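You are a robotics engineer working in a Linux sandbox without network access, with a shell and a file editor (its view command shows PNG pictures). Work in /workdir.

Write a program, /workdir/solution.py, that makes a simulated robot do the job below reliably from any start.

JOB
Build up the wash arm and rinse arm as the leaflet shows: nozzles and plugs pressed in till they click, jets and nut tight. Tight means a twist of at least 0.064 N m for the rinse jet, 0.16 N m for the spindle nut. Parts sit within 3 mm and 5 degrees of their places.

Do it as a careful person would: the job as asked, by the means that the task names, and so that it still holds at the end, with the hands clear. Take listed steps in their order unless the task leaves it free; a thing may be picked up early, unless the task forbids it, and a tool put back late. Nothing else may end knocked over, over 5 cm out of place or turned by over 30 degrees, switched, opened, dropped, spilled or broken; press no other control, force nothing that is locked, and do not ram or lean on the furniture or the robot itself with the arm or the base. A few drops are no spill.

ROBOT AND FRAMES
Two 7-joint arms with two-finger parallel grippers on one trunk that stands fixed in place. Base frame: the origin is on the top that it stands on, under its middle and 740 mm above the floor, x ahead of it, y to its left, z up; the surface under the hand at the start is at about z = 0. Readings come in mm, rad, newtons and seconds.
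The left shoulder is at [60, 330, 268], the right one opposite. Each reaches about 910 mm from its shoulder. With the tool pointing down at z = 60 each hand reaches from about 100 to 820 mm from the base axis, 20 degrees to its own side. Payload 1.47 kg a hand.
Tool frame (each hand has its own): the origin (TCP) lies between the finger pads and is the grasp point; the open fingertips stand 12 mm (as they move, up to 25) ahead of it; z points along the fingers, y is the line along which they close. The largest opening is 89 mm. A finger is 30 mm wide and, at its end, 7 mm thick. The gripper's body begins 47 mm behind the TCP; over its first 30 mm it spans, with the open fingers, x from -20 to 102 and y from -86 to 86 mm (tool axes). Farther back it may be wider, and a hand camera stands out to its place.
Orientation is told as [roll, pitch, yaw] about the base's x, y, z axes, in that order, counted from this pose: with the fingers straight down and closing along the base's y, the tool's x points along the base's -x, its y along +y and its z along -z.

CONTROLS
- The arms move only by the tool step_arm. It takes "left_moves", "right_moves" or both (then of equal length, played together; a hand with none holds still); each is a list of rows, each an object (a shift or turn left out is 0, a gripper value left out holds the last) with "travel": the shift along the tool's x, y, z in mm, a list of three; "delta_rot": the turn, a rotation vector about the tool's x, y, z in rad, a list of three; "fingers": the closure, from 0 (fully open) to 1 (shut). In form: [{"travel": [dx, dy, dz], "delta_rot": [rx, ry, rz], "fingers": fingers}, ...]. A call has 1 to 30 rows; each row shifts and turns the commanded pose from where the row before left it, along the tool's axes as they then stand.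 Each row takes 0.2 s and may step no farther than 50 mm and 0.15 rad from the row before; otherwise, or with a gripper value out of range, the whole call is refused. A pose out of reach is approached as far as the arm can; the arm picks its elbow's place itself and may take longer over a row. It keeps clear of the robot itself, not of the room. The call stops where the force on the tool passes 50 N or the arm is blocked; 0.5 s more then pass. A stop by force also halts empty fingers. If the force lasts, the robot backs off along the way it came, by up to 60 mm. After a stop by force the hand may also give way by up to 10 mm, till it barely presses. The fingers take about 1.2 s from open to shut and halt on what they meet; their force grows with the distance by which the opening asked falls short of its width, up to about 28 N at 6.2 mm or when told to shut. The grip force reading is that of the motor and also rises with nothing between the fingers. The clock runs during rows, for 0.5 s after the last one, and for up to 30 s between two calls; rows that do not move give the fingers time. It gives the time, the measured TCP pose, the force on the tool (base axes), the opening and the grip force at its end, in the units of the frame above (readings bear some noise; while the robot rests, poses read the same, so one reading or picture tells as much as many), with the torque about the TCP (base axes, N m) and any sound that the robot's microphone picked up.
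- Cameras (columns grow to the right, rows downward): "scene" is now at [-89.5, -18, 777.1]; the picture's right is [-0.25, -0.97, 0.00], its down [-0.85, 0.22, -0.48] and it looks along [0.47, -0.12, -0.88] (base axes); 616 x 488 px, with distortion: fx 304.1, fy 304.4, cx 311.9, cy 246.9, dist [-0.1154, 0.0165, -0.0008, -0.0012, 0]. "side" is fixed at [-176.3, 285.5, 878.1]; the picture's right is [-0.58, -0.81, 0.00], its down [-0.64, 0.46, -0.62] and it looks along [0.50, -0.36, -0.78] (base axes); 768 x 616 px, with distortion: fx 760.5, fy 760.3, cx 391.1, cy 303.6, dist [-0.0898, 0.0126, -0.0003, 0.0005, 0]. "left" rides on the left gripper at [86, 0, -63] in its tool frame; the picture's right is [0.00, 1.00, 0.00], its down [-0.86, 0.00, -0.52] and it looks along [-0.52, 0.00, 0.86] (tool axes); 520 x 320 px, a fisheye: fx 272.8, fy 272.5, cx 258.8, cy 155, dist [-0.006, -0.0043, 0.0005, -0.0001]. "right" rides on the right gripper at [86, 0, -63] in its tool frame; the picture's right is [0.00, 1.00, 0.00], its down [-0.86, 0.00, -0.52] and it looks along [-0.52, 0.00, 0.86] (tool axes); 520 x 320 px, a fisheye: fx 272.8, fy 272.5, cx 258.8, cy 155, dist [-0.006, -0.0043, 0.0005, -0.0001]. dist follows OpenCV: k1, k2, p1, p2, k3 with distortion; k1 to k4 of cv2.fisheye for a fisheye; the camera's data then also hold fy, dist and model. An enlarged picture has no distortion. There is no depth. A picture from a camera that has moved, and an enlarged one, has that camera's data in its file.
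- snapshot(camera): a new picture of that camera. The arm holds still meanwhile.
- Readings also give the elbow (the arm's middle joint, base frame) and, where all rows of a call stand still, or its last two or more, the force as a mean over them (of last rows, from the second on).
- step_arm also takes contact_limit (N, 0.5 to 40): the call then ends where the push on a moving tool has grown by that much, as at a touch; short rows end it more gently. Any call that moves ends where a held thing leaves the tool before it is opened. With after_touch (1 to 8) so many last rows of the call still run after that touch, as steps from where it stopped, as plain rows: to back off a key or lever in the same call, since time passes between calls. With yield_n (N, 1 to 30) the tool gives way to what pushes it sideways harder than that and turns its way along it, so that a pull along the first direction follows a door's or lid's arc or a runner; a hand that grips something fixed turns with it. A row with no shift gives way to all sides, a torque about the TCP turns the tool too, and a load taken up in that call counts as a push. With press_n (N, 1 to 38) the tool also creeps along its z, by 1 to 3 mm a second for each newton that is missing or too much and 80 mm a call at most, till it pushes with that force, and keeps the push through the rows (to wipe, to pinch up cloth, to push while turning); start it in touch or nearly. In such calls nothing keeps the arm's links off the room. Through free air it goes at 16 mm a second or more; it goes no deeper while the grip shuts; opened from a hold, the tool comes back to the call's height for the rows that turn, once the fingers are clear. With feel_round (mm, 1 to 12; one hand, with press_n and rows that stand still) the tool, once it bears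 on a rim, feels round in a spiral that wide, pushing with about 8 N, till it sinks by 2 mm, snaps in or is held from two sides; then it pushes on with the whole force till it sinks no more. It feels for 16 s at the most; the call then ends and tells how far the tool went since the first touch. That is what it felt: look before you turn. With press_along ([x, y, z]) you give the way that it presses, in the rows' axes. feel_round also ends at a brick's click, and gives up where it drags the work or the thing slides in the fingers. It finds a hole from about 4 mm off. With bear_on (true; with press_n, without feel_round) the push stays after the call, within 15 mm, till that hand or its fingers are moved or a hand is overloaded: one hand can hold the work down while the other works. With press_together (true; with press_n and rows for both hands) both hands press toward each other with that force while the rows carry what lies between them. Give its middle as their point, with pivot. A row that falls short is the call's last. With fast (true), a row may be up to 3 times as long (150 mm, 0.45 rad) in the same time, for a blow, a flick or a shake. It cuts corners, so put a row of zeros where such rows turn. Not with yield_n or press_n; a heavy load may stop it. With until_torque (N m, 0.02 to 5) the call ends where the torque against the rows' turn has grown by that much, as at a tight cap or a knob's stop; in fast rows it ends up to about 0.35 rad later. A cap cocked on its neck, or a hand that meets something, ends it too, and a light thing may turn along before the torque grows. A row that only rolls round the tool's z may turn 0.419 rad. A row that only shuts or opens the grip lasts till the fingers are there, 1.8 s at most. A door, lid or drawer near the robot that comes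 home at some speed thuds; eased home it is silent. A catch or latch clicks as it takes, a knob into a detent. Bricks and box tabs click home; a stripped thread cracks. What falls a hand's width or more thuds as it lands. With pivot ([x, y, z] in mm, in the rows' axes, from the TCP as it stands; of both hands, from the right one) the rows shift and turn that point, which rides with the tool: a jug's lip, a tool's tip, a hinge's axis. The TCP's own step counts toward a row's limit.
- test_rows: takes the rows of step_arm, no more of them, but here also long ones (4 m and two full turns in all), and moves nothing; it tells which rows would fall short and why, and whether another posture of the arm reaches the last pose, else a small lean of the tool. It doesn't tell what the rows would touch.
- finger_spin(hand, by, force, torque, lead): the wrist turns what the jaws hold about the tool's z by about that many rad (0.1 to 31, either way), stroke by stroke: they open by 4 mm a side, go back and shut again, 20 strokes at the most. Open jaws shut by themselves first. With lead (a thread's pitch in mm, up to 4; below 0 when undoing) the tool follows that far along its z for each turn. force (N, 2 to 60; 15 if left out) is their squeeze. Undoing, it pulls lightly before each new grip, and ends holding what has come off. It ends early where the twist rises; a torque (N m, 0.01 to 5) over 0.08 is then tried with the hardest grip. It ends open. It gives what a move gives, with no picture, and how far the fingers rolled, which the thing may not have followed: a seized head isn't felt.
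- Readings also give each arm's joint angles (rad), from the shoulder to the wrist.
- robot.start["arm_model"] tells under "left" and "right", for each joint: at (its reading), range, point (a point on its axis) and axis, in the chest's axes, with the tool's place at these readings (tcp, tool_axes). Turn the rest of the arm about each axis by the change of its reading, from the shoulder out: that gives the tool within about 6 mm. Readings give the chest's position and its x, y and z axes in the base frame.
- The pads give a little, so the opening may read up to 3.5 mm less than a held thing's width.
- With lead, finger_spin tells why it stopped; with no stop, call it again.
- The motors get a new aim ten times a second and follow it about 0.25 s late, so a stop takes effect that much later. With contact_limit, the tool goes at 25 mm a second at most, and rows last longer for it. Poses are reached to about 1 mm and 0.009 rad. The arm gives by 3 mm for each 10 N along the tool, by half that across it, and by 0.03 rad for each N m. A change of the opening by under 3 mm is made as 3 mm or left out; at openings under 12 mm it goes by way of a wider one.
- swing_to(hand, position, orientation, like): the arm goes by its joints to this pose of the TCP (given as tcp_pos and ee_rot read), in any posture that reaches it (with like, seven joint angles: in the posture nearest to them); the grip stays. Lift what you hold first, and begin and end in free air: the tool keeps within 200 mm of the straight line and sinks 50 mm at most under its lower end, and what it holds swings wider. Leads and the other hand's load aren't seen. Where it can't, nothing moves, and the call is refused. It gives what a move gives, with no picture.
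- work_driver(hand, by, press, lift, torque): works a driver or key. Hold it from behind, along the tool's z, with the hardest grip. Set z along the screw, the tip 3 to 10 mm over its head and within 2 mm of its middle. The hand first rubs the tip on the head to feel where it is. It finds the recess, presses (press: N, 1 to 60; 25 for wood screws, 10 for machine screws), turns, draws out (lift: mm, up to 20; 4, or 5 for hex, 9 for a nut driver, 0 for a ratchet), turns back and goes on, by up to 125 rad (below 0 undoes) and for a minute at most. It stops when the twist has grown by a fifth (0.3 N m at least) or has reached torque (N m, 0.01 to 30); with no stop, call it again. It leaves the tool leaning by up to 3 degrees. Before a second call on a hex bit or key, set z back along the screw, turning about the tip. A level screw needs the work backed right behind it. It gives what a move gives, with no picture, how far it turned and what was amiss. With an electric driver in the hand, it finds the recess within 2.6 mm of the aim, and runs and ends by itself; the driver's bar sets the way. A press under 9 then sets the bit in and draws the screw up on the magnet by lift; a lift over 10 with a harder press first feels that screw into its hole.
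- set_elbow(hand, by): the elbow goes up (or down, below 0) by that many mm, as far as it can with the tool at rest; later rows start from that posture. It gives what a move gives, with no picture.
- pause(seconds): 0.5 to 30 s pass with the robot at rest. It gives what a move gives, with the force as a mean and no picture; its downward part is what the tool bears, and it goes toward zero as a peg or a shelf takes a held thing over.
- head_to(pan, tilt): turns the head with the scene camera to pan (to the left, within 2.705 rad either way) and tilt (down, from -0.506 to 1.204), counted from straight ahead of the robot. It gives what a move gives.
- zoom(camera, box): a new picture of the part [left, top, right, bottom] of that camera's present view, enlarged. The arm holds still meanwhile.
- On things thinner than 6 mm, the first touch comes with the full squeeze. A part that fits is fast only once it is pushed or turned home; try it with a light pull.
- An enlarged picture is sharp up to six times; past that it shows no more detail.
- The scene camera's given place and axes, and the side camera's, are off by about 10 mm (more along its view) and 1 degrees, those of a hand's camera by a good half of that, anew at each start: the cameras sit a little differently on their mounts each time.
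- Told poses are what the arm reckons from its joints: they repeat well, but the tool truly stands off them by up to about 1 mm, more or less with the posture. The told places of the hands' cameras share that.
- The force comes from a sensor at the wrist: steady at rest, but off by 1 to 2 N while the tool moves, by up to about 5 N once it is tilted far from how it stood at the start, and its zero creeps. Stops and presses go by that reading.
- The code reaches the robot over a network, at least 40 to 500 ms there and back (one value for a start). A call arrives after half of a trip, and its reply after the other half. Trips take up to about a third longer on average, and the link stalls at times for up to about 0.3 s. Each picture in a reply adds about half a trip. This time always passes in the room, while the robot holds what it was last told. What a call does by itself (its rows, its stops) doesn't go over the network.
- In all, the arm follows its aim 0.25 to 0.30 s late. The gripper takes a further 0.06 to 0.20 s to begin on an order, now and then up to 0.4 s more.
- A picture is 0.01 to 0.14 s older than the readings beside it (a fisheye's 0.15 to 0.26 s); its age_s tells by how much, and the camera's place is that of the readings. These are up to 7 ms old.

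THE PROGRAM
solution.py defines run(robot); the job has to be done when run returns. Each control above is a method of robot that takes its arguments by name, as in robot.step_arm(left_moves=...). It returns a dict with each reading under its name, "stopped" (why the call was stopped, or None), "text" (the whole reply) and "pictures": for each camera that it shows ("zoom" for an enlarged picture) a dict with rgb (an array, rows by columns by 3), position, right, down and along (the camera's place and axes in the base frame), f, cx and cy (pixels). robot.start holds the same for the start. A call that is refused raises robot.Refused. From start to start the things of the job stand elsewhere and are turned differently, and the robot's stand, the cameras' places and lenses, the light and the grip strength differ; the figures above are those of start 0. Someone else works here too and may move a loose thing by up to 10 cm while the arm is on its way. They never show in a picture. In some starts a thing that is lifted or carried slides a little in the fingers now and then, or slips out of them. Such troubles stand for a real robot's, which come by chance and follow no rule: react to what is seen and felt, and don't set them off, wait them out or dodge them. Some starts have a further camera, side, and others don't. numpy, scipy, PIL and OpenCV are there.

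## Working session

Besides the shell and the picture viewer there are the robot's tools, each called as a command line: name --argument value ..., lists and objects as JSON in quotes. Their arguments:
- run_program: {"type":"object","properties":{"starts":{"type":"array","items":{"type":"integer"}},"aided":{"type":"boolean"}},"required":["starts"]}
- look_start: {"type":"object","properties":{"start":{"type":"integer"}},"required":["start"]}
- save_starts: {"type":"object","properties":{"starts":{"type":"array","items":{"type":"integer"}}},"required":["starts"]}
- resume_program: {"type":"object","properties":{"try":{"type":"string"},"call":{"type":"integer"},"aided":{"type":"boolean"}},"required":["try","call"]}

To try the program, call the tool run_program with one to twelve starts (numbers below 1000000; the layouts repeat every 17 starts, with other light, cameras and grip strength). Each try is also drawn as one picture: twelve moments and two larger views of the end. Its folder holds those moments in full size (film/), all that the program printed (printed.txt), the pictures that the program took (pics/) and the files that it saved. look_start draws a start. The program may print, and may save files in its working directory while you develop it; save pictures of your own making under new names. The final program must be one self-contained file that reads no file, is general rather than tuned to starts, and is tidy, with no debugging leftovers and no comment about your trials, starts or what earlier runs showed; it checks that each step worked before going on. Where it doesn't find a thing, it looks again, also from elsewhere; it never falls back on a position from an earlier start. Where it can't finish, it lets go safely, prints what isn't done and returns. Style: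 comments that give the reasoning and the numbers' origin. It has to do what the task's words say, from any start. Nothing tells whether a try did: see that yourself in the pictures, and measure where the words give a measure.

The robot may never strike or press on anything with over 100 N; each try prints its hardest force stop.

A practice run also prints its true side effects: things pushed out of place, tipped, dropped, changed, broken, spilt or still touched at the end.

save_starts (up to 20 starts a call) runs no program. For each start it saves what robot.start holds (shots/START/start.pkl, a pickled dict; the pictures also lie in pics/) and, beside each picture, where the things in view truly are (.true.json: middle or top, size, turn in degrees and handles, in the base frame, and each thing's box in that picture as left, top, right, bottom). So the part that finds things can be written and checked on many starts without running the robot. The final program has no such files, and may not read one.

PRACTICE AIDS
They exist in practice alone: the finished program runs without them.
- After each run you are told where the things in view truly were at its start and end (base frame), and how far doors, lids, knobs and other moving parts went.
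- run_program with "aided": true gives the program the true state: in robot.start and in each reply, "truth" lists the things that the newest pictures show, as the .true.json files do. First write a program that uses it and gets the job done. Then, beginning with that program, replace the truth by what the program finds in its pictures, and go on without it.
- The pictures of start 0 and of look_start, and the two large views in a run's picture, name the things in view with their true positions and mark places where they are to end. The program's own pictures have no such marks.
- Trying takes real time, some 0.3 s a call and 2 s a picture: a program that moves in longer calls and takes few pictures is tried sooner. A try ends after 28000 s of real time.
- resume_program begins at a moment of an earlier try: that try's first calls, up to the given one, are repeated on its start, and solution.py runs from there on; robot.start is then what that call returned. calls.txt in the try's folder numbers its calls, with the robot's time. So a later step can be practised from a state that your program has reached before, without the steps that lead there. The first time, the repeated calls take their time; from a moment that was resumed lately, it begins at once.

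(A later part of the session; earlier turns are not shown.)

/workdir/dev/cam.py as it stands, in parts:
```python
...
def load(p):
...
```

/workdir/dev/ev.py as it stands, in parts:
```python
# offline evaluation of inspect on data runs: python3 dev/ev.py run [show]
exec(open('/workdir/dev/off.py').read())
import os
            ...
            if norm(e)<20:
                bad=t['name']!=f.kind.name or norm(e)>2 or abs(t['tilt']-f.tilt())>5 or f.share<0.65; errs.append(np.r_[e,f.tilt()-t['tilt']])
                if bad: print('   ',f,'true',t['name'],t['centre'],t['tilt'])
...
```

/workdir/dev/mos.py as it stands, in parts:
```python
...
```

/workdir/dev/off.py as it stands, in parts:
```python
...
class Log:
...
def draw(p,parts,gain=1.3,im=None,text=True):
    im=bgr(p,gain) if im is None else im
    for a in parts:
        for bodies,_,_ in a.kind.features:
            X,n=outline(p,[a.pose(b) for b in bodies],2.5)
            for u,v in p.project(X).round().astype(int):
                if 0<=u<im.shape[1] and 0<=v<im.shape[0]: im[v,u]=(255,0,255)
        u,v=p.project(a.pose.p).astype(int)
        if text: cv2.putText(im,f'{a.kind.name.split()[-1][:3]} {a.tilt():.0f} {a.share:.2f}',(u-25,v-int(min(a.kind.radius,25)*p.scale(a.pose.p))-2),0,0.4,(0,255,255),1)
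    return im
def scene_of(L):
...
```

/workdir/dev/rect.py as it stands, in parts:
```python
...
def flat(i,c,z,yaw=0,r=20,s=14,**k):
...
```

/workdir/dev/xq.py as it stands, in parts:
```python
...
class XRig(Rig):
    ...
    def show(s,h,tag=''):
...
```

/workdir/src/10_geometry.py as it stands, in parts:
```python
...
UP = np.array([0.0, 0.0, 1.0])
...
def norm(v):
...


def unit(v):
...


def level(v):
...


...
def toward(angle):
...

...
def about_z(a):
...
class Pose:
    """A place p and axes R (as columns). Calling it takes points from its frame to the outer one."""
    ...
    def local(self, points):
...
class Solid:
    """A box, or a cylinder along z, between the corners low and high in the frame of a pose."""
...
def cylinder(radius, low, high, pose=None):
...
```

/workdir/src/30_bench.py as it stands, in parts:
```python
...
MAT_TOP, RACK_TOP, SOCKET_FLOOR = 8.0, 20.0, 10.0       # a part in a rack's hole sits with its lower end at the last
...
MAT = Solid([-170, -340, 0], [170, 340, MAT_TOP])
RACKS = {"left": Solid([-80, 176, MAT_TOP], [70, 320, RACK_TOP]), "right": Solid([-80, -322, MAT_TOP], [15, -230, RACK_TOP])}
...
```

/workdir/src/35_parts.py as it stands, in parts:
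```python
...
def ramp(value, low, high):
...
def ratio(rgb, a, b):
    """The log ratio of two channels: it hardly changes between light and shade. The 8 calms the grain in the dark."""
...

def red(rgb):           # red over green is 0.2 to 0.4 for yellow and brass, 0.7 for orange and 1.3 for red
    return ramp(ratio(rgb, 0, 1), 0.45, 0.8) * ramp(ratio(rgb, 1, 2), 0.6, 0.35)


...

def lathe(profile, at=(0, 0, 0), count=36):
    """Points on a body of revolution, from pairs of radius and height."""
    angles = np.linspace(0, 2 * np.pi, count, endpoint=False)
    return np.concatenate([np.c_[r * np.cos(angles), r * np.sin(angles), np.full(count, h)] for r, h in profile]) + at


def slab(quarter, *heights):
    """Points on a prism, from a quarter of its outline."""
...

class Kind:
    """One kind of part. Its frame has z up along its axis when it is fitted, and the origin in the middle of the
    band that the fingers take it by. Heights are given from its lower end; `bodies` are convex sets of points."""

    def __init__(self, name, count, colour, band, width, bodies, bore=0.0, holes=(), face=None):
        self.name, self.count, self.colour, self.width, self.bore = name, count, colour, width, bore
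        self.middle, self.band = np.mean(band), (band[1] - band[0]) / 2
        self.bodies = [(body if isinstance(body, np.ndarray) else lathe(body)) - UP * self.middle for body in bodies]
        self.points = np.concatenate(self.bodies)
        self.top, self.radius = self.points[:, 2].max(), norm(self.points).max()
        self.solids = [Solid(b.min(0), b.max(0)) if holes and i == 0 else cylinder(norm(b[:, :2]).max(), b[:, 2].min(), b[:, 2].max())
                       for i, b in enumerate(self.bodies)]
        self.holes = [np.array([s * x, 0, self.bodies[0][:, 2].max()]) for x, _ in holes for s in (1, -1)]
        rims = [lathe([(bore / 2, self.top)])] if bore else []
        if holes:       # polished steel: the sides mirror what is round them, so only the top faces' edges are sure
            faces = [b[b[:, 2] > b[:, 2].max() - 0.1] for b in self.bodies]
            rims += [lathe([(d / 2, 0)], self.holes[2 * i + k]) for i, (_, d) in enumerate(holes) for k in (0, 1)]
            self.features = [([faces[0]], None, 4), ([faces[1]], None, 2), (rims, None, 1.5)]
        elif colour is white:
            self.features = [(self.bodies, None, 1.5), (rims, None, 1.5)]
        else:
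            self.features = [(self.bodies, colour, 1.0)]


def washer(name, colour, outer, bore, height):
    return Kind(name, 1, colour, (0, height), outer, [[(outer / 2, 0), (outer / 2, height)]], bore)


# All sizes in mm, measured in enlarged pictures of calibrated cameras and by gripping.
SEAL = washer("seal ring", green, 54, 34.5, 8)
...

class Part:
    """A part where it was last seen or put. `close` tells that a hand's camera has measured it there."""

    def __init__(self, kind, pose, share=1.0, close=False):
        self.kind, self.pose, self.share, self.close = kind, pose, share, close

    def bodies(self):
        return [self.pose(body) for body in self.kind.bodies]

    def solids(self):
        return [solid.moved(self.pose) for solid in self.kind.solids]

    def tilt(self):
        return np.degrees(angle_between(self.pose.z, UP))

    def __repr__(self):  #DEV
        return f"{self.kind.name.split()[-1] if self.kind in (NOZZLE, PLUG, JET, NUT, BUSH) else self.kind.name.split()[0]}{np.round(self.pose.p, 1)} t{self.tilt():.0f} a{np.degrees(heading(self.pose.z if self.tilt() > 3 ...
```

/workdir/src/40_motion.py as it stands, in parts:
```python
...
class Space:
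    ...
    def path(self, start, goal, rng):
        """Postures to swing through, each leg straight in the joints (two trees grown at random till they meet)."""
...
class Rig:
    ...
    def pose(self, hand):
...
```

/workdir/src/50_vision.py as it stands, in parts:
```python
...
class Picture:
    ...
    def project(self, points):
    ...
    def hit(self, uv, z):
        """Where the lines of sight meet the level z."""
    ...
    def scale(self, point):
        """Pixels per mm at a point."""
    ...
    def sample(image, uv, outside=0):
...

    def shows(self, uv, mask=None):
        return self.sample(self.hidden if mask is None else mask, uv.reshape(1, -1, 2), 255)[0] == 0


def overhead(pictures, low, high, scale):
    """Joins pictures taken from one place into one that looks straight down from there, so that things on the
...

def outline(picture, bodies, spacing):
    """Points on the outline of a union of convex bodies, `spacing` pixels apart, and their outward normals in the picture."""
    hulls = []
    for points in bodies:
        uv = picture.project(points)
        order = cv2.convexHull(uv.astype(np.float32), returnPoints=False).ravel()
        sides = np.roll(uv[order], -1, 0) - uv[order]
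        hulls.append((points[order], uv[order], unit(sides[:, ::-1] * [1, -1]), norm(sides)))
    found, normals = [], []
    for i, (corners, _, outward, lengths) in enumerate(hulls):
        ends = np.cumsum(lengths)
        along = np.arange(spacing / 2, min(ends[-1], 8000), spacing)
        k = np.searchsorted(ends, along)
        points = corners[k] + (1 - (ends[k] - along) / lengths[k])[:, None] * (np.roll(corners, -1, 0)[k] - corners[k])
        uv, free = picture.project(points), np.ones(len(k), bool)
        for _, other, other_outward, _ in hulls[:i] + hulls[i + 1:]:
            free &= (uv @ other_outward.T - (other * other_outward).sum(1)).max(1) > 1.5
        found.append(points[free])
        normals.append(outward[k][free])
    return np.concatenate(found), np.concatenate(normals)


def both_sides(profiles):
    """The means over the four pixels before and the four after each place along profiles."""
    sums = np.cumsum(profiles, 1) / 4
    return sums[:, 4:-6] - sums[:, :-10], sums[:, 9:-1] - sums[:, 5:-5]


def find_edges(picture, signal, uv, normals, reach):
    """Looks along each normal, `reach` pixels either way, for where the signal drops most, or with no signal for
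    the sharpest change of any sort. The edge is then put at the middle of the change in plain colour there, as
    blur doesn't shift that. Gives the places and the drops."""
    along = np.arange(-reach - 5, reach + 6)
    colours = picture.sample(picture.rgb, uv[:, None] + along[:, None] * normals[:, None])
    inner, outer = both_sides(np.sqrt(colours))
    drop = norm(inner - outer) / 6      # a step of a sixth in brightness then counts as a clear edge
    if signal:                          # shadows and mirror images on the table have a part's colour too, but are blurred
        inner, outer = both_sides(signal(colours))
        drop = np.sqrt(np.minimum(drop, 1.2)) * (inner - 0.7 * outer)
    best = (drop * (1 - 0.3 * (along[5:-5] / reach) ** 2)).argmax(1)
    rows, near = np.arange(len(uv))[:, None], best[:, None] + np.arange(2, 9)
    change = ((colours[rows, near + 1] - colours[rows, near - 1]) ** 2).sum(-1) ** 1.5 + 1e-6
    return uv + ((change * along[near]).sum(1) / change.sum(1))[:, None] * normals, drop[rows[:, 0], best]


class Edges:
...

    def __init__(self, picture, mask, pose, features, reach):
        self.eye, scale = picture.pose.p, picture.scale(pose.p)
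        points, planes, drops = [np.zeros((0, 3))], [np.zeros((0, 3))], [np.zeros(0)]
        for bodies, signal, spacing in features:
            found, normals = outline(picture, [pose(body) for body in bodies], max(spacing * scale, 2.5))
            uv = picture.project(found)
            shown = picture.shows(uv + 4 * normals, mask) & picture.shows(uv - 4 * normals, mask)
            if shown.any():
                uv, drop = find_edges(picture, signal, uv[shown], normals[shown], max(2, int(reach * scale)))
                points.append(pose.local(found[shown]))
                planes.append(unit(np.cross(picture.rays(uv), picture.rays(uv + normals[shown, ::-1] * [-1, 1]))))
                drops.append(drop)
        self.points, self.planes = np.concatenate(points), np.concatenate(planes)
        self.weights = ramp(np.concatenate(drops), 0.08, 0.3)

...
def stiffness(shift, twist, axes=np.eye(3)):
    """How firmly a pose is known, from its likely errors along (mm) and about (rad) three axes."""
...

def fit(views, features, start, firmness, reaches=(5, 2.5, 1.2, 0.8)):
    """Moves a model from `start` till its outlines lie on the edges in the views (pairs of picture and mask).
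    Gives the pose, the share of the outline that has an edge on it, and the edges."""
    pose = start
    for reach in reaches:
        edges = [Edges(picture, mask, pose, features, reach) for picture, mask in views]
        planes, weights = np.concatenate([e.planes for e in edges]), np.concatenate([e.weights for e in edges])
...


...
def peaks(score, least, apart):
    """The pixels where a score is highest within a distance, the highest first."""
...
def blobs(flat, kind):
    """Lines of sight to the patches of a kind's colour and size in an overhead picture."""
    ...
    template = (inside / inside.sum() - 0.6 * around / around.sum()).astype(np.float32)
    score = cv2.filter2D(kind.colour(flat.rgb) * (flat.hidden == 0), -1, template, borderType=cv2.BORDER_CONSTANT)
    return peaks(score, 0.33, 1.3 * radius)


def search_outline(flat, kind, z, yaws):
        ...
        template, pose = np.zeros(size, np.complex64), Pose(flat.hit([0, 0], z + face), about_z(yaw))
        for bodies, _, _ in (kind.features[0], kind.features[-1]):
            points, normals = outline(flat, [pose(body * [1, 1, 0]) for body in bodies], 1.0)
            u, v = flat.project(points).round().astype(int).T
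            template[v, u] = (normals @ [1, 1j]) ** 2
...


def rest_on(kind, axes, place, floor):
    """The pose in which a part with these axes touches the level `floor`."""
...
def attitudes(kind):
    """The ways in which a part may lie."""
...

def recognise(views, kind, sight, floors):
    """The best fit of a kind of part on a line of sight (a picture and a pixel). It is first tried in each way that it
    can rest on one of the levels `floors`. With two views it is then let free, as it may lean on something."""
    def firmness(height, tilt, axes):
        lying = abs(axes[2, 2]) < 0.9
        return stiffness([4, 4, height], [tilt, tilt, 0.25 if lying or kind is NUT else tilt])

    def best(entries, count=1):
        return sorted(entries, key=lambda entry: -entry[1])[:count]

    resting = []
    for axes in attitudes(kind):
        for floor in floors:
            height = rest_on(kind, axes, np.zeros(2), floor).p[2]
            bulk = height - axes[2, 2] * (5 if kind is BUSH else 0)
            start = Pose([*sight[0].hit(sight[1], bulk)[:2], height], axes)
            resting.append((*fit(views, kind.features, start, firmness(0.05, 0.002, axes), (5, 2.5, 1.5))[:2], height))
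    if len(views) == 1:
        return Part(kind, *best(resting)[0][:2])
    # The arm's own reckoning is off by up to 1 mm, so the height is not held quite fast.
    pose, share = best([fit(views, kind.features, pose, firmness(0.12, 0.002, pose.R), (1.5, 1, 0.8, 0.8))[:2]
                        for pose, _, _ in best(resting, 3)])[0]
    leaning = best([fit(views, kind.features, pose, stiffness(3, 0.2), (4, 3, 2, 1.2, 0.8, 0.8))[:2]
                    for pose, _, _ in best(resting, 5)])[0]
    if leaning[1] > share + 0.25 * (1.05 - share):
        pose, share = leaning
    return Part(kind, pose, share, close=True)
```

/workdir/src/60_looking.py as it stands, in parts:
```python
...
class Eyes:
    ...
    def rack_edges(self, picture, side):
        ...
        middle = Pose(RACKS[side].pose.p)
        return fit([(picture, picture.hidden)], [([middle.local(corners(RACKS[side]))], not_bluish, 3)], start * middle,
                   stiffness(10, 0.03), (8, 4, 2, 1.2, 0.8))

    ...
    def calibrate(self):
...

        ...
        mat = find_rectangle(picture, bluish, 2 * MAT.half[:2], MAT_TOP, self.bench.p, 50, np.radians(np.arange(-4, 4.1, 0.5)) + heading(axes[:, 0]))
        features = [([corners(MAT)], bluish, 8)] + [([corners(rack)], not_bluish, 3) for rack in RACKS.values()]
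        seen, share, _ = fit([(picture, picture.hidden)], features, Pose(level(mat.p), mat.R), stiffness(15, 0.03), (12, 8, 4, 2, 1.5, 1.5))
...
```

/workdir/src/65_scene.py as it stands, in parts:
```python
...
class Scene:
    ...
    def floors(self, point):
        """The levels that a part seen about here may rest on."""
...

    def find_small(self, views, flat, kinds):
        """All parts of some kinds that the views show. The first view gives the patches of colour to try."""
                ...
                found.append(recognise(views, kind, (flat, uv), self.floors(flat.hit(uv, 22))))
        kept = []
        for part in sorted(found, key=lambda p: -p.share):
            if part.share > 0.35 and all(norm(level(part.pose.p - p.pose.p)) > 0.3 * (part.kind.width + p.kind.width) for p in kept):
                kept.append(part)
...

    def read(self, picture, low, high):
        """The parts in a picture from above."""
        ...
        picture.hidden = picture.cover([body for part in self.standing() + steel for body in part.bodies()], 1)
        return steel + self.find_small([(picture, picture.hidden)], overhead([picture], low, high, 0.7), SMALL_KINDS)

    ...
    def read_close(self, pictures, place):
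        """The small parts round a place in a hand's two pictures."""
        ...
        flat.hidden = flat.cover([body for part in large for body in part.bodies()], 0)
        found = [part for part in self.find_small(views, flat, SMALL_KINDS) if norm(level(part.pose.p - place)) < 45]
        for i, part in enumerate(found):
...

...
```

View /tmp/a.png

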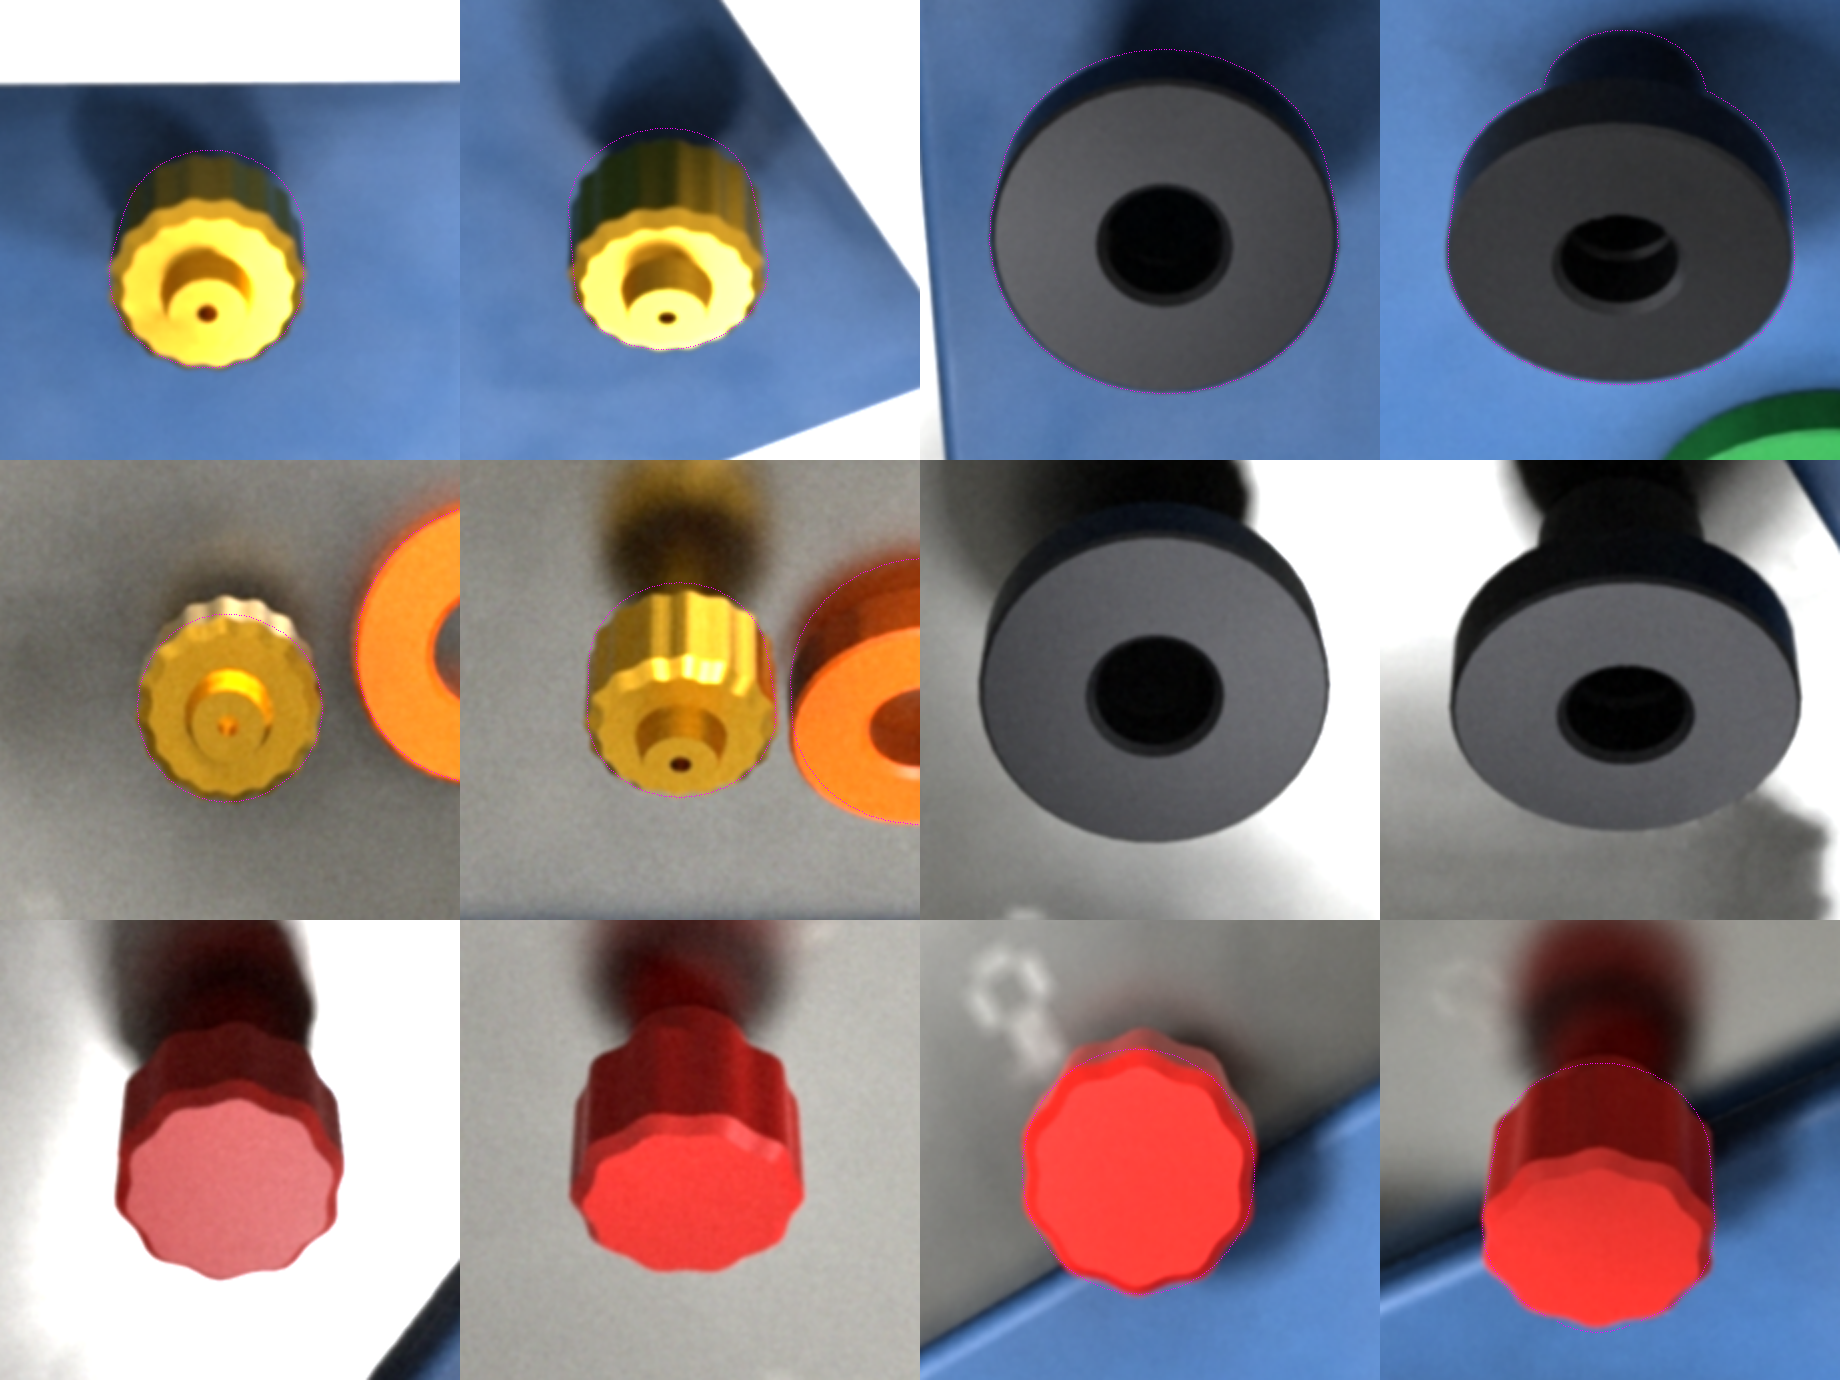

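```bash
cd /workdir && python3 - <<'E'
p='/workdir/src/35_parts.py'; s=open(p).read()
a=s.index('def red(rgb)'); b=s.index('def lathe(')
s=s[:a]+'''def red(rgb):           # red over green is 0.2 to 0.4 for yellow and brass, 0.7 for orange and 1.3 for red; less in glare
    return ramp(ratio(rgb, 0, 1), 0.25, 0.55) * ramp(ratio(rgb, 1, 2), 0.6, 0.35)


def orange(rgb):
    return ramp(ratio(rgb, 0, 1), 0.3, 0.55) * ramp(ratio(rgb, 1, 2), 0.15, 0.4)


def golden(rgb):        # brass turns olive where it mirrors the mat
    return ramp(np.abs(ratio(rgb, 0, 1) - 0.1), 0.52, 0.4) * ramp(ratio(rgb, 1, 2), 0.1, 0.45) * ramp(ratio(rgb, 0, 2), -0.1, 0.2)


def green(rgb):
    return ramp(ratio(rgb, 1, 0), 0.25, 0.55) * ramp(ratio(rgb, 1, 2), 0.0, 0.2)


def black(rgb):
    return ramp(rgb.max(-1), 85, 45) * ramp(np.abs(ratio(rgb, 2, 0)), 0.55, 0.3)


def white(rgb):
    return ramp(rgb.min(-1), 110, 150)


'''+s[b:]
a=s.index('class Kind:'); b=s.index('class Part:')
s=s[:a]+'''def end_face(body, side):
    return body[side * body[:, 2] > (side * body[:, 2]).max() - 0.1]


class Feature:
    """Edges to look for: the outline of convex bodies, less what lies behind `front`. `signal` tells the colour
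    inside it. With `facing` (+1 or -1) it is a face that shows only from that end of the part."""

    def __init__(self, bodies, signal=None, spacing=1.0, facing=0, front=()):
        self.bodies, self.signal, self.spacing, self.facing, self.front = list(bodies), signal, spacing, facing, list(front)


class Kind:
    """One kind of part. Its frame has z up along its axis when it is fitted, and the origin in the middle of the
    band that the fingers take it by. Heights are given from its lower end. `bodies` are convex, the main one first."""

    def __init__(self, name, count, colour, band, width, bodies, bore=0.0):
        self.name, self.count, self.colour, self.width, self.bore = name, count, colour, width, bore
        self.middle, self.band = np.mean(band), (band[1] - band[0]) / 2
        self.bodies = [(body if isinstance(body, np.ndarray) else lathe(body)) - UP * self.middle for body in bodies]
        self.points = np.concatenate(self.bodies)
        self.top, self.radius = self.points[:, 2].max(), norm(self.points).max()
        self.solids = [cylinder(norm(b[:, :2]).max(), b[:, 2].min(), b[:, 2].max()) for b in self.bodies]
        self.features = [Feature(self.bodies, colour)]
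        for side in (1, -1):
            ends = [(side * body[:, 2]).max() for body in self.bodies]
            beyond = [body for body, end in zip(self.bodies, ends) if end > ends[0]]
            self.features += [Feature([end_face(self.bodies[0], side)], facing=side, front=beyond)]
            self.features += [Feature([end_face(body, side)], facing=side) for body in beyond]
            if bore:
                self.features += [Feature([lathe([(bore / 2, side * (max(ends) - 0.8))])], facing=side)]


class Bar(Kind):
    """A spray arm: a bar along x with holes, and a hub. Its polished sides mirror what is round them, so only the
    edges of its top faces are looked for."""

    def __init__(self, name, quarter, bar, hub, bore, holes):
        super().__init__(name, 1, None, (0, hub[1]), hub[0], [slab(quarter, *bar), [(hub[0] / 2, 0), (hub[0] / 2, hub[1])]], bore)
        self.face, self.half_widths = bar[1] - self.middle, np.array(quarter, float)
        self.rims = {side * x: lathe([(size / 2, self.face)], [side * x, 0, 0]) for x, size in holes for side in (1, -1)}
        self.solids[0] = Solid(self.bodies[0].min(0), self.bodies[0].max(0))
        self.features = [Feature([end_face(self.bodies[0], 1)], spacing=4, front=self.bodies[1:]),
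                         Feature(self.rims.values(), spacing=1.5), Feature([end_face(self.bodies[1], 1)], spacing=2),
                         Feature([lathe([(bore / 2, self.top - 0.8)])], spacing=1.5)]


def washer(name, colour, outer, bore, height, edge=0.6):
    radius = outer / 2
    return Kind(name, 1, colour, (0, height), outer,
                [[(radius - edge, 0), (radius, edge), (radius, height - edge), (radius - edge, height)]], bore)


# All sizes in mm, measured in enlarged pictures of calibrated cameras and by gripping.
SEAL = washer("seal ring", green, 54, 34.5, 8)
THRUST = washer("thrust washer", white, 46, 13, 8)
SPACER = washer("spacer sleeve", golden, 28, 13, 16)
TOP_WASHER = washer("top washer", orange, 32, 13, 8)
BUSH = Kind("bearing bush", 1, black, (22, 31), 38, [[(19, 22), (19, 30.3), (18.3, 31)], [(9, 0), (10, 1), (10, 22)]], 13)
NOZZLE = Kind("wash nozzle", 6, blue, (10, 21.5), 20.8, [[(10.4, 10), (10.4, 21.5), (6, 26)], [(3.6, 0), (5.1, 1.5), (5.1, 10)]])
PLUG = Kind("end plug", 2, red, (10, 25), 25, [[(12.3, 10), (12.3, 24.5), (11, 26)], [(5.5, 0), (7, 1.5), (7, 10)]])
JET = Kind("rinse jet", 4, golden, (8.5, 20), 21,
           [[(10.2, 8.5), (10.2, 19), (9.2, 20)], [(3, 0), (4, 2.5), (4, 8.5)], [(4.8, 20), (4, 25)]])
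STAR = [slab([(12.1, 7), (16.6, 2.4), (17, 0)], -7, 7) @ about_z(k * np.pi / 3) for k in range(3)]
NUT = Kind("spindle nut", 1, black, (10, 24), 35.7, [[(17.8, 10), (17.8, 24)], [(11.5, 0), (11.5, 10)]])
NUT.features = [Feature(STAR, black)] + [Feature([end_face(b, side) for b in STAR], facing=side) for side in (1, -1)]
WASH_ARM = Bar("wash arm", [(0, 24), (184, 17.6), (191, 15), (196, 9), (198, 0)], (0, 20), (58, 26), 21,
               [(60, 11), (100, 11), (140, 11), (180, 14.6)])
RINSE_ARM = Bar("rinse arm", [(0, 11.2), (144, 9.6), (149, 8), (152, 4.5), (153, 0)], (1, 17), (42, 18), 13, [(70, 9), (135, 9)])
ARMS = (WASH_ARM, RINSE_ARM)
SMALL_KINDS = (SEAL, THRUST, SPACER, TOP_WASHER, BUSH, NOZZLE, PLUG, JET, NUT)

# The manifold's origin is on the table under its axis, so its heights are those of the base frame.
MANIFOLD = Kind("manifold", 1, None, (0, 0), 140, [[(70, 8), (70, 16)], [(31, 16), (31, 39)], [(16.5, 39), (16.5, 48)],
                                                   [(6, 48), (6, 131)], [(4, 131), (4, 146)]])
MANIFOLD.features = [Feature([lathe([(70, 16)], count=90)], spacing=3, front=MANIFOLD.bodies[1:]),
                     Feature([lathe([(5.5, 20)], 58 * toward(np.pi / 4 + k * np.pi / 2)) for k in range(4)], spacing=2),
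                     Feature([lathe([(31, 39)], count=60)], spacing=2, front=MANIFOLD.bodies[2:])]


'''+s[b:]
open(p,'w').write(s)

p='/workdir/src/50_vision.py'; s=open(p).read()
a=s.index('def outline('); b=s.index('def both_sides')
s=s[:a]+'''def outline(picture, feature, pose, spacing):
    """Points on a feature's outline, `spacing` pixels apart, and their outward normals in the picture."""
    hulls = []
    for body in feature.bodies + feature.front:
        points = pose(body)
        uv = picture.project(points)
        order = cv2.convexHull(uv.astype(np.float32), returnPoints=False).ravel()
        sides = uv[np.r_[order[1:], order[0]]] - uv[order]
        hulls.append((points[order], uv[order], unit(sides[:, ::-1] * [1, -1]), norm(sides)))
    found, normals = [], []
    for i, (corners, _, outward, lengths) in enumerate(hulls[:len(feature.bodies)]):
        ends = np.cumsum(lengths)
        along = np.arange(spacing / 2, min(ends[-1], 8000), spacing)
        k = np.searchsorted(ends, along)
        points = corners[k] + (1 - (ends[k] - along) / lengths[k])[:, None] * (corners[(k + 1) % len(corners)] - corners[k])
        uv, free = picture.project(points), np.ones(len(k), bool)
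        for _, other, other_outward, _ in hulls[:i] + hulls[i + 1:]:
            free &= (uv @ other_outward.T - (other * other_outward).sum(1)).max(1) > 1.5
        found.append(points[free])
        normals.append(outward[k][free])
    return np.concatenate(found), np.concatenate(normals)


'''+s[b:]
a=s.index('def both_sides'); b=s.index('    best = (drop * (1 - 0.3')
s=s[:a]+'''def both_sides(profiles):
    """The means over the three pixels before and the three after each place along profiles."""
    sums = np.cumsum(profiles, 1) / 3
    return sums[:, 4:-6] - sums[:, 1:-9], sums[:, 8:-2] - sums[:, 5:-5]


def find_edges(picture, signal, uv, normals, reach):
    """Looks along each normal, `reach` pixels either way, for the sharpest step: shadows and mirror images on the
    table are blurred. A step that leaves the signal's colour is preferred, but glare can wash any colour out.
    The edge is put at the middle of the change, as blur doesn't shift that. Gives the places and the steps."""
    along = np.arange(-reach - 5, reach + 6)
    colours = picture.sample(picture.rgb, uv[:, None] + along[:, None] * normals[:, None])
    inner, outer = both_sides(np.sqrt(colours))
    drop = np.sqrt(norm(inner - outer) / 5)
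    if signal:
        inner, outer = both_sides(signal(colours))
        drop = drop * (0.8 + 0.6 * (inner - outer))
'''+s[b:]
s=s.replace('''        for bodies, signal, spacing in features:
            found, normals = outline(picture, [pose(body) for body in bodies], max(spacing * scale, 2.5))
            uv = picture.project(found)
            shown = picture.shows(uv + 4 * normals, mask) & picture.shows(uv - 4 * normals, mask)
            if shown.any():
                uv, drop = find_edges(picture, signal, uv[shown], normals[shown], max(2, int(reach * scale)))
''','''        end_on = unit(self.eye - pose.p) @ pose.z
        for feature in features:
            if feature.facing and feature.facing * end_on < 0.2:
                continue
            found, normals = outline(picture, feature, pose, max(feature.spacing * scale, 2.5))
            uv = picture.project(found)
            shown = picture.shows(uv + 4 * normals, mask) & picture.shows(uv - 4 * normals, mask) & (found[:, 2] > floor)
            if shown.any():
                uv, drop = find_edges(picture, feature.signal, uv[shown], normals[shown], max(2, int(reach * scale)))
''')
s=s.replace("def __init__(self, picture, mask, pose, features, reach):","def __init__(self, picture, mask, pose, features, reach, floor):")
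s=s.replace("ramp(np.concatenate(drops), 0.08, 0.3)","ramp(np.concatenate(drops), 0.25, 0.5)")
s=s.replace("reaches=(5, 2.5, 1.2, 0.8)):","reaches=(5, 2.5, 1.2, 0.8), floor=-np.inf):").replace("features, reach) for picture, mask in views]","features, reach, floor) for picture, mask in views]")
s=s.replace('''    Gives the pose, the share''','''    What lies under the level `floor` is hidden. Gives the pose, the share''')
s=s.replace('''        return self.sample(self.hidden if mask is None else mask, uv.reshape(1, -1, 2), 255)[0] == 0''','''        return self.sample(mask, uv[None], 255)[0] == 0 if len(uv) else np.zeros(0, bool)''').replace("def shows(self, uv, mask=None)","def shows(self, uv, mask)")
s=s.replace('''        for bodies, _, _ in (kind.features[0], kind.features[-1]):
            points, normals = outline(flat, [pose(body * [1, 1, 0]) for body in bodies], 1.0)
''','''        for feature in kind.features[:2]:
            points, normals = outline(flat, Feature(body * [1, 1, 0] for body in feature.bodies), pose, 1.0)
''')
a=s.index('def recognise(')
s=s[:a]+'''def recognise(views, kind, sight, floors):
    """The best fit of a kind of part on a line of sight (a picture and a pixel). It is first tried in each way that it
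    can rest on one of the levels `floors`. With two views it is then let free, as it may lean on something."""
    def refit(part, height, tilt, reaches):
        spin = 0.25 if kind is NUT or abs(part.pose.z[2]) < 0.9 else tilt
        in_socket = SOCKET_FLOOR in floors and part.pose.z[2] > 0.99 and abs(part.pose.p[2] - kind.middle - SOCKET_FLOOR) < 1.5
        return Part(kind, *fit(views, kind.features, part.pose, stiffness([4, 4, height], [tilt, tilt, spin]), reaches,
                               RACK_TOP if in_socket else -np.inf)[:2], close=len(views) > 1)

    def best(parts, count=1):
        return sorted(parts, key=lambda part: -part.share)[:count]

    resting = []
    for axes in attitudes(kind):
        for floor in floors:
            if floor != SOCKET_FLOOR or (axes[2, 2] > 0.99 and kind in (NOZZLE, PLUG, JET)):
                height = rest_on(kind, axes, np.zeros(2), floor).p[2]
                bulk = height - axes[2, 2] * (5 if kind is BUSH else 0)
                resting.append(refit(Part(kind, Pose([*sight[0].hit(sight[1], bulk)[:2], height], axes)), 0.05, 0.002, (5, 2.5, 1.5)))
    if len(views) == 1:
        return best(resting)[0]
    # The arm's own reckoning is off by up to 1 mm, so the height is not held quite fast.
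    part = best(refit(part, 0.12, 0.002, (1.5, 1, 0.8, 0.8)) for part in best(resting, 3))[0]
    leaning = best(refit(part, 3, 0.2, (4, 3, 2, 1.2, 0.8, 0.8)) for part in best(resting, 4))[0]
    return leaning if leaning.share > part.share + 0.25 * (1.05 - part.share) else part
'''
s=s.replace('''    score = cv2.filter2D(kind.colour(flat.rgb) * (flat.hidden == 0), -1, template, borderType=cv2.BORDER_CONSTANT)
''','''    rgb = flat.rgb
    if kind.colour is black:        # against its own background, as the table is dark in places and glares in others
        background = cv2.medianBlur(rgb.max(-1).clip(0, 255).astype(np.uint8), 4 * int(radius) + 1)
        rgb = rgb * (105 / np.clip(background, 60, 150).astype(np.float32))[..., None]
    score = cv2.filter2D(kind.colour(rgb) * (flat.hidden == 0), -1, template, borderType=cv2.BORDER_CONSTANT)
''').replace("return peaks(score, 0.33, 1.3 * radius)","return peaks(score, 0.36, 1.3 * radius)")
open(p,'w').write(s)

p='/workdir/src/60_looking.py'; s=open(p).read()
s=s.replace("[([middle.local(corners(RACKS[side]))], not_bluish, 3)]","[Feature([middle.local(corners(RACKS[side]))], not_bluish, 3)]")
s=s.replace("[([corners(MAT)], bluish, 8)] + [([corners(rack)], not_bluish, 3) for rack","[Feature([corners(MAT)], bluish, 8)] + [Feature([corners(rack)], not_bluish, 3) for rack")
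open(p,'w').write(s)
p='/workdir/dev/off.py'; s=open(p).read()
s=s.replace('''        for bodies,_,_ in a.kind.features:
            X,n=outline(p,[a.pose(b) for b in bodies],2.5)
''','''        for f in a.kind.features:
            if f.facing and f.facing*(unit(p.pose.p-a.pose.p)@a.pose.z)<0.2: continue
            X,n=outline(p,f,a.pose,3)
''')
open(p,'w').write(s)
E
time python3 dev/ev.py '024*'
```

```text
024_start0 head: {} [0.7, 0.91, 0.77] min 0.65
   median err [-0.27 -1.   -0.48  0.02] mad [0.3  1.   0.48 0.03]
024_start14 head: {} [0.71, 0.9, 0.81] min 0.64
    plug[307.  386.5   8.6] t180 a180 s0.62 true end plug [307.0, 387.0, 13.0] 180
    nozzle[390.3 156.3  18.4] t90 a175 s0.94 true wash nozzle [393.0, 158.0, 19.0] 90
    nut[ 506.8 -244.2   25.2] t0 a9 s0.55
   median err [-0.09 -0.36 -0.    0.03] mad [0.3  0.48 0.35 0.03]
024_start3 head: {} [0.73, 0.91, 0.86] min 0.72
    nut[ 476.2 -292.3   25.2] t0 a43 s0.58
    jet[ 310.7 -189.2   21.6] t169 a174 s0.80
   median err [-0.06 -0.42  0.03  0.03] mad [0.08 0.54 0.32 0.08]
024_start6 head: {} [0.71, 0.91, 0.9] min 0.42
   none at [175.26   3.48  26.51]
   median err [-0.11  0.38  0.12  0.02] mad [0.25 0.38 0.38 0.05]
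024_start9 head: {} [0.7, 0.9, 0.82] min 0.48
   median err [ 0.17 -0.39 -0.54  0.01] mad [0.19 0.39 0.54 0.01]
real	1m22.966s
user	1m21.786s
sys	0m1.113s
```

```bash
cd /workdir && cat > dev/dims.py <<'E'
exec(open('/workdir/dev/off.py').read())
import os
if not os.path.exists('/tmp/inst.pkl'):
    inst=[]
    for d in sorted(glob.glob('/workdir/runs/024*')):
        L=Log(os.path.basename(d)); S=scene_of(L)
        for tag,place,i in pickle.load(open(d+'/notes.pkl','rb')):
            if tag!='small': continue
            F=S.read_close([L[i],L[i+1]],place); f=min(F,key=lambda f:norm(level(f.pose.p-place)),default=None)
            if f: inst.append((os.path.basename(d),i,f.kind.name,f.pose([0,0,-f.kind.middle]),f.pose.R,f.share))
    pickle.dump(inst,open('/tmp/inst.pkl','wb'))
inst=pickle.load(open('/tmp/inst.pkl','rb'))
def tune(name,make,x,steps):
    I=[([(p,p.hidden) for p in (Log(r)[i],Log(r)[i+1])],Pose(b,R)) for r,i,n,b,R,s in inst if n==name and (abs(R[2,2])>0.999 or abs(R[2,2])<0.03)][:12]
    def score(x):
        k=make(*x); return np.mean([fit(v,k.features,P*Pose([0,0,k.middle]),stiffness([4,4,0.08],[.002,.002,.2]),(1.5,1,0.5))[1] for v,P in I])
    x=np.array(x,float); best=score(x); print(name,len(I),x,best)
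    for st in steps:
        for i in range(len(x)):
            for sg in (1,-1):
                while True:
                    y=x.copy(); y[i]+=sg*st; s=score(y)
                    if s>best+1e-3: x,best=y,s
                    else: break
    print('  ->',x,best)
def nut(a,b,c,d,lo,hi,ch):
    k=Kind('n',1,black,(10,24),35.7,[[(17.8, 10), (17.8, 24)]]); q=np.array([(a*.866,a*.5),(b,c),(d,0)])
    ST=[np.r_[slab(q,lo-17,hi-ch-17),slab(q*(1-ch/17),hi-17)]@about_z(j*np.pi/3) for j in range(3)]
    k.features=[Feature(ST,black)]+[Feature([end_face(b,s) for b in ST],facing=s) for s in (1,-1)]; return k
if __name__=='__main__':
    st=(0.5,0.25)
    tune('rinse jet',lambda R,lo,hi,ch,chl,n0,n1,top:Kind('j',4,golden,(8.5,20),21,[[(R-chl,lo),(R,lo+chl),(R,hi-ch),(R-ch,hi)],[(3,0),(4,2.5),(4,lo)],[(n0,hi),(n1,top)]]),[10.2,8.5,20,1,0.3,4.8,4,25],st)
    tune('spindle nut',nut,[14,16.6,2.4,17,10,24,0.8],st)
    tune('end plug',lambda R,lo,hi,ch:Kind('p',2,red,(10,25),25,[[(R,lo),(R,hi-ch),(R-ch,hi)],[(5.5,0),(7,1.5),(7,lo)]]),[12.3,10,26,1.4],st)
    tune('bearing bush',lambda R,lo,hi,ch,b:Kind('b',1,black,(22,31),38,[[(R,lo),(R,hi-ch),(R-ch,hi)],[(9,0),(10,1),(10,lo)]],b),[19,22,31,.7,13],st)
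    for k in (SEAL,THRUST,SPACER,TOP_WASHER): tune(k.name,lambda *x:washer('w',k.colour,*x),[k.width,k.bore,2*k.band,0.6],st)
E
time python3 dev/dims.py
```

```text
rinse jet 12 [10.2  8.5 20.   1.   0.3  4.8  4.  25. ] 0.7208351984153194
  -> [10.45  8.5  20.5   1.5   0.05  4.8   4.   24.75] 0.7968187489435085
spindle nut 4 [14.  16.6  2.4 17.  10.  24.   0.8] 0.5060236284897349
  -> [14.   17.35  1.9  17.   12.75 25.25  0.8 ] 0.7778278006742487
end plug 8 [12.3 10.  26.   1.4] 0.6893749311916488
  -> [12.05 11.   26.    1.4 ] 0.7471546999844096
bearing bush 3 [19.  22.  31.   0.7 13. ] 0.8118271770413278
  -> [19.   22.5  30.75  0.2  13.  ] 0.887344807574812
seal ring 4 [54.  34.5  8.   0.6] 0.8600880312105973
  -> [54.5  35.    7.75  0.35] 0.8812630434356334
thrust washer 3 [46.  13.   8.   0.6] 0.7756434911385025
  -> [45.75 13.    7.75  0.1 ] 0.9259355750750631
spacer sleeve 3 [28.  13.  16.   0.6] 0.8759989428486422
  -> [27.75 13.   16.    0.1 ] 0.9696947592969102
top washer 3 [32.  13.   8.   0.6] 0.7437559659451706
  -> [32.  13.   7.5  0.1] 0.8609039254842679
real	1m18.110s
user	1m17.343s
sys	0m0.358s
```

```bash
cd /workdir && python3 - <<'E'
p='/workdir/src/35_parts.py'; s=open(p).read()
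a=s.index('def washer('); b=s.index('# All sizes')
s=s[:a]+'''def washer(name, colour, outer, bore, height):
    return Kind(name, 1, colour, (0, height), outer, [[(outer / 2, 0), (outer / 2, height)]], bore)


'''+s[b:]
a=s.index('BUSH = Kind'); b=s.index('NUT.features')
s=s[:a]+'''BUSH = Kind("bearing bush", 1, black, (22, 31), 38, [[(19, 22.3), (19, 30.7)], [(9, 0), (10, 1), (10, 22.3)]], 13)
NOZZLE = Kind("wash nozzle", 6, blue, (10, 21.5), 20.8, [[(10.4, 10), (10.4, 21.5), (6, 26)], [(3.6, 0), (5.1, 1.5), (5.1, 10)]])
PLUG = Kind("end plug", 2, red, (10.5, 25), 25, [[(12.1, 10.5), (12.1, 24.6), (10.7, 26)], [(5.5, 0), (7, 1.5), (7, 10.5)]])
JET = Kind("rinse jet", 4, golden, (8.5, 19.5), 21,
           [[(10.4, 8.5), (10.4, 19), (9, 20.5)], [(3, 0), (4, 2.5), (4, 8.5)], [(4.8, 20.5), (4, 25)]])
NUT = Kind("spindle nut", 1, black, (12.5, 25), 35.7, [[(17.8, 12.5), (17.8, 25)], [(11.5, 0), (11.5, 12.5)]])
LOBES = [(12.1, 7), (17.4, 1.9)]        # the nut's knob is a star: three bars with pointed ends and a chamfered top
STAR = [np.r_[slab(LOBES, -6, 5.6), slab(0.95 * np.array(LOBES), 6.4)] @ about_z(k * np.pi / 3) for k in range(3)]
'''+s[b:]
s=s.replace("washer(\"seal ring\", green, 54, 34.5, 8)","washer(\"seal ring\", green, 54, 35, 8)")
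open(p,'w').write(s)
p='/workdir/src/65_scene.py'; s=open(p).read()
a=s.index('    def find_small('); b=s.index('        kept = []')
s=s[:a]+'''    def find_small(self, views, flat, expected=()):
        """The small parts that the views show. They are sought at the patches of colour in an overhead picture, and where expected."""
        sights = [(kind, uv) for kind in SMALL_KINDS for uv in blobs(flat, kind)]
        for part in expected:
            uv = flat.project(part.pose.p)
            if not any(kind is part.kind and norm(uv - other) < 4 * flat.scale(part.pose.p) for kind, other in sights):
                sights.append((part.kind, uv))
        found = [recognise(views, kind, (flat, uv), self.floors(flat.hit(uv, 22))) for kind, uv in sights]
'''+s[b:]
s=s.replace("overhead([picture], low, high, 0.7), SMALL_KINDS)","overhead([picture], low, high, 0.7))")
s=s.replace('''        found = [part for part in self.find_small(views, flat, SMALL_KINDS) if''','''        expected = [part for part in self.loose if part.kind in SMALL_KINDS and norm(level(part.pose.p - place)) < 40]
        found = [part for part in self.find_small(views, flat, expected) if''')
s=s.replace("if part.share > 0.35 and all(","if part.share > 0.5 and all(")
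open(p,'w').write(s)
E
sed -i 's/f.share<0.65/f.share<0.75/g; s/norm(e)>2 or/norm(e)>2.5 or/' dev/ev.py; time python3 dev/ev.py '024*'; python3 dev/mos.py /tmp/b.png 1 0.62 /tmp/pano{6,9,14}.png
```

```text
024_start0 head: {} [0.7, 0.91, 0.77] min 0.65
   median err [-0.27 -1.   -0.49  0.02] mad [0.27 1.   0.49 0.02]
024_start14 head: {} [0.71, 0.9, 0.81] min 0.64
    plug[306.9 386.5   8.4] t180 a-180 s0.70 true end plug [307.0, 387.0, 13.0] 180
   median err [-0.09 -0.36 -0.05  0.01] mad [0.33 0.51 0.4  0.02]
024_start3 head: {} [0.73, 0.91, 0.86] min 0.71
   median err [-0.06 -0.42  0.02  0.02] mad [0.08 0.55 0.2  0.03]
024_start6 head: {'bushb': 1} [0.71, 0.91, 0.9] min 0.66
   none at [175.26   3.48  26.51]
   median err [-0.29  0.39 -0.07  0.02] mad [0.39 0.39 0.39 0.02]
024_start9 head: {'washert': 1} [0.7, 0.9, 0.82] min 0.59
    plug[383.8 379.   17.7] t0 a-0 s0.74 true end plug [384.0, 379.0, 13.0] 0
   median err [ 0.17 -0.39 -0.54  0.01] mad [0.2  0.39 0.54 0.01]
real	1m28.039s
user	1m27.031s
sys	0m1.045s
```

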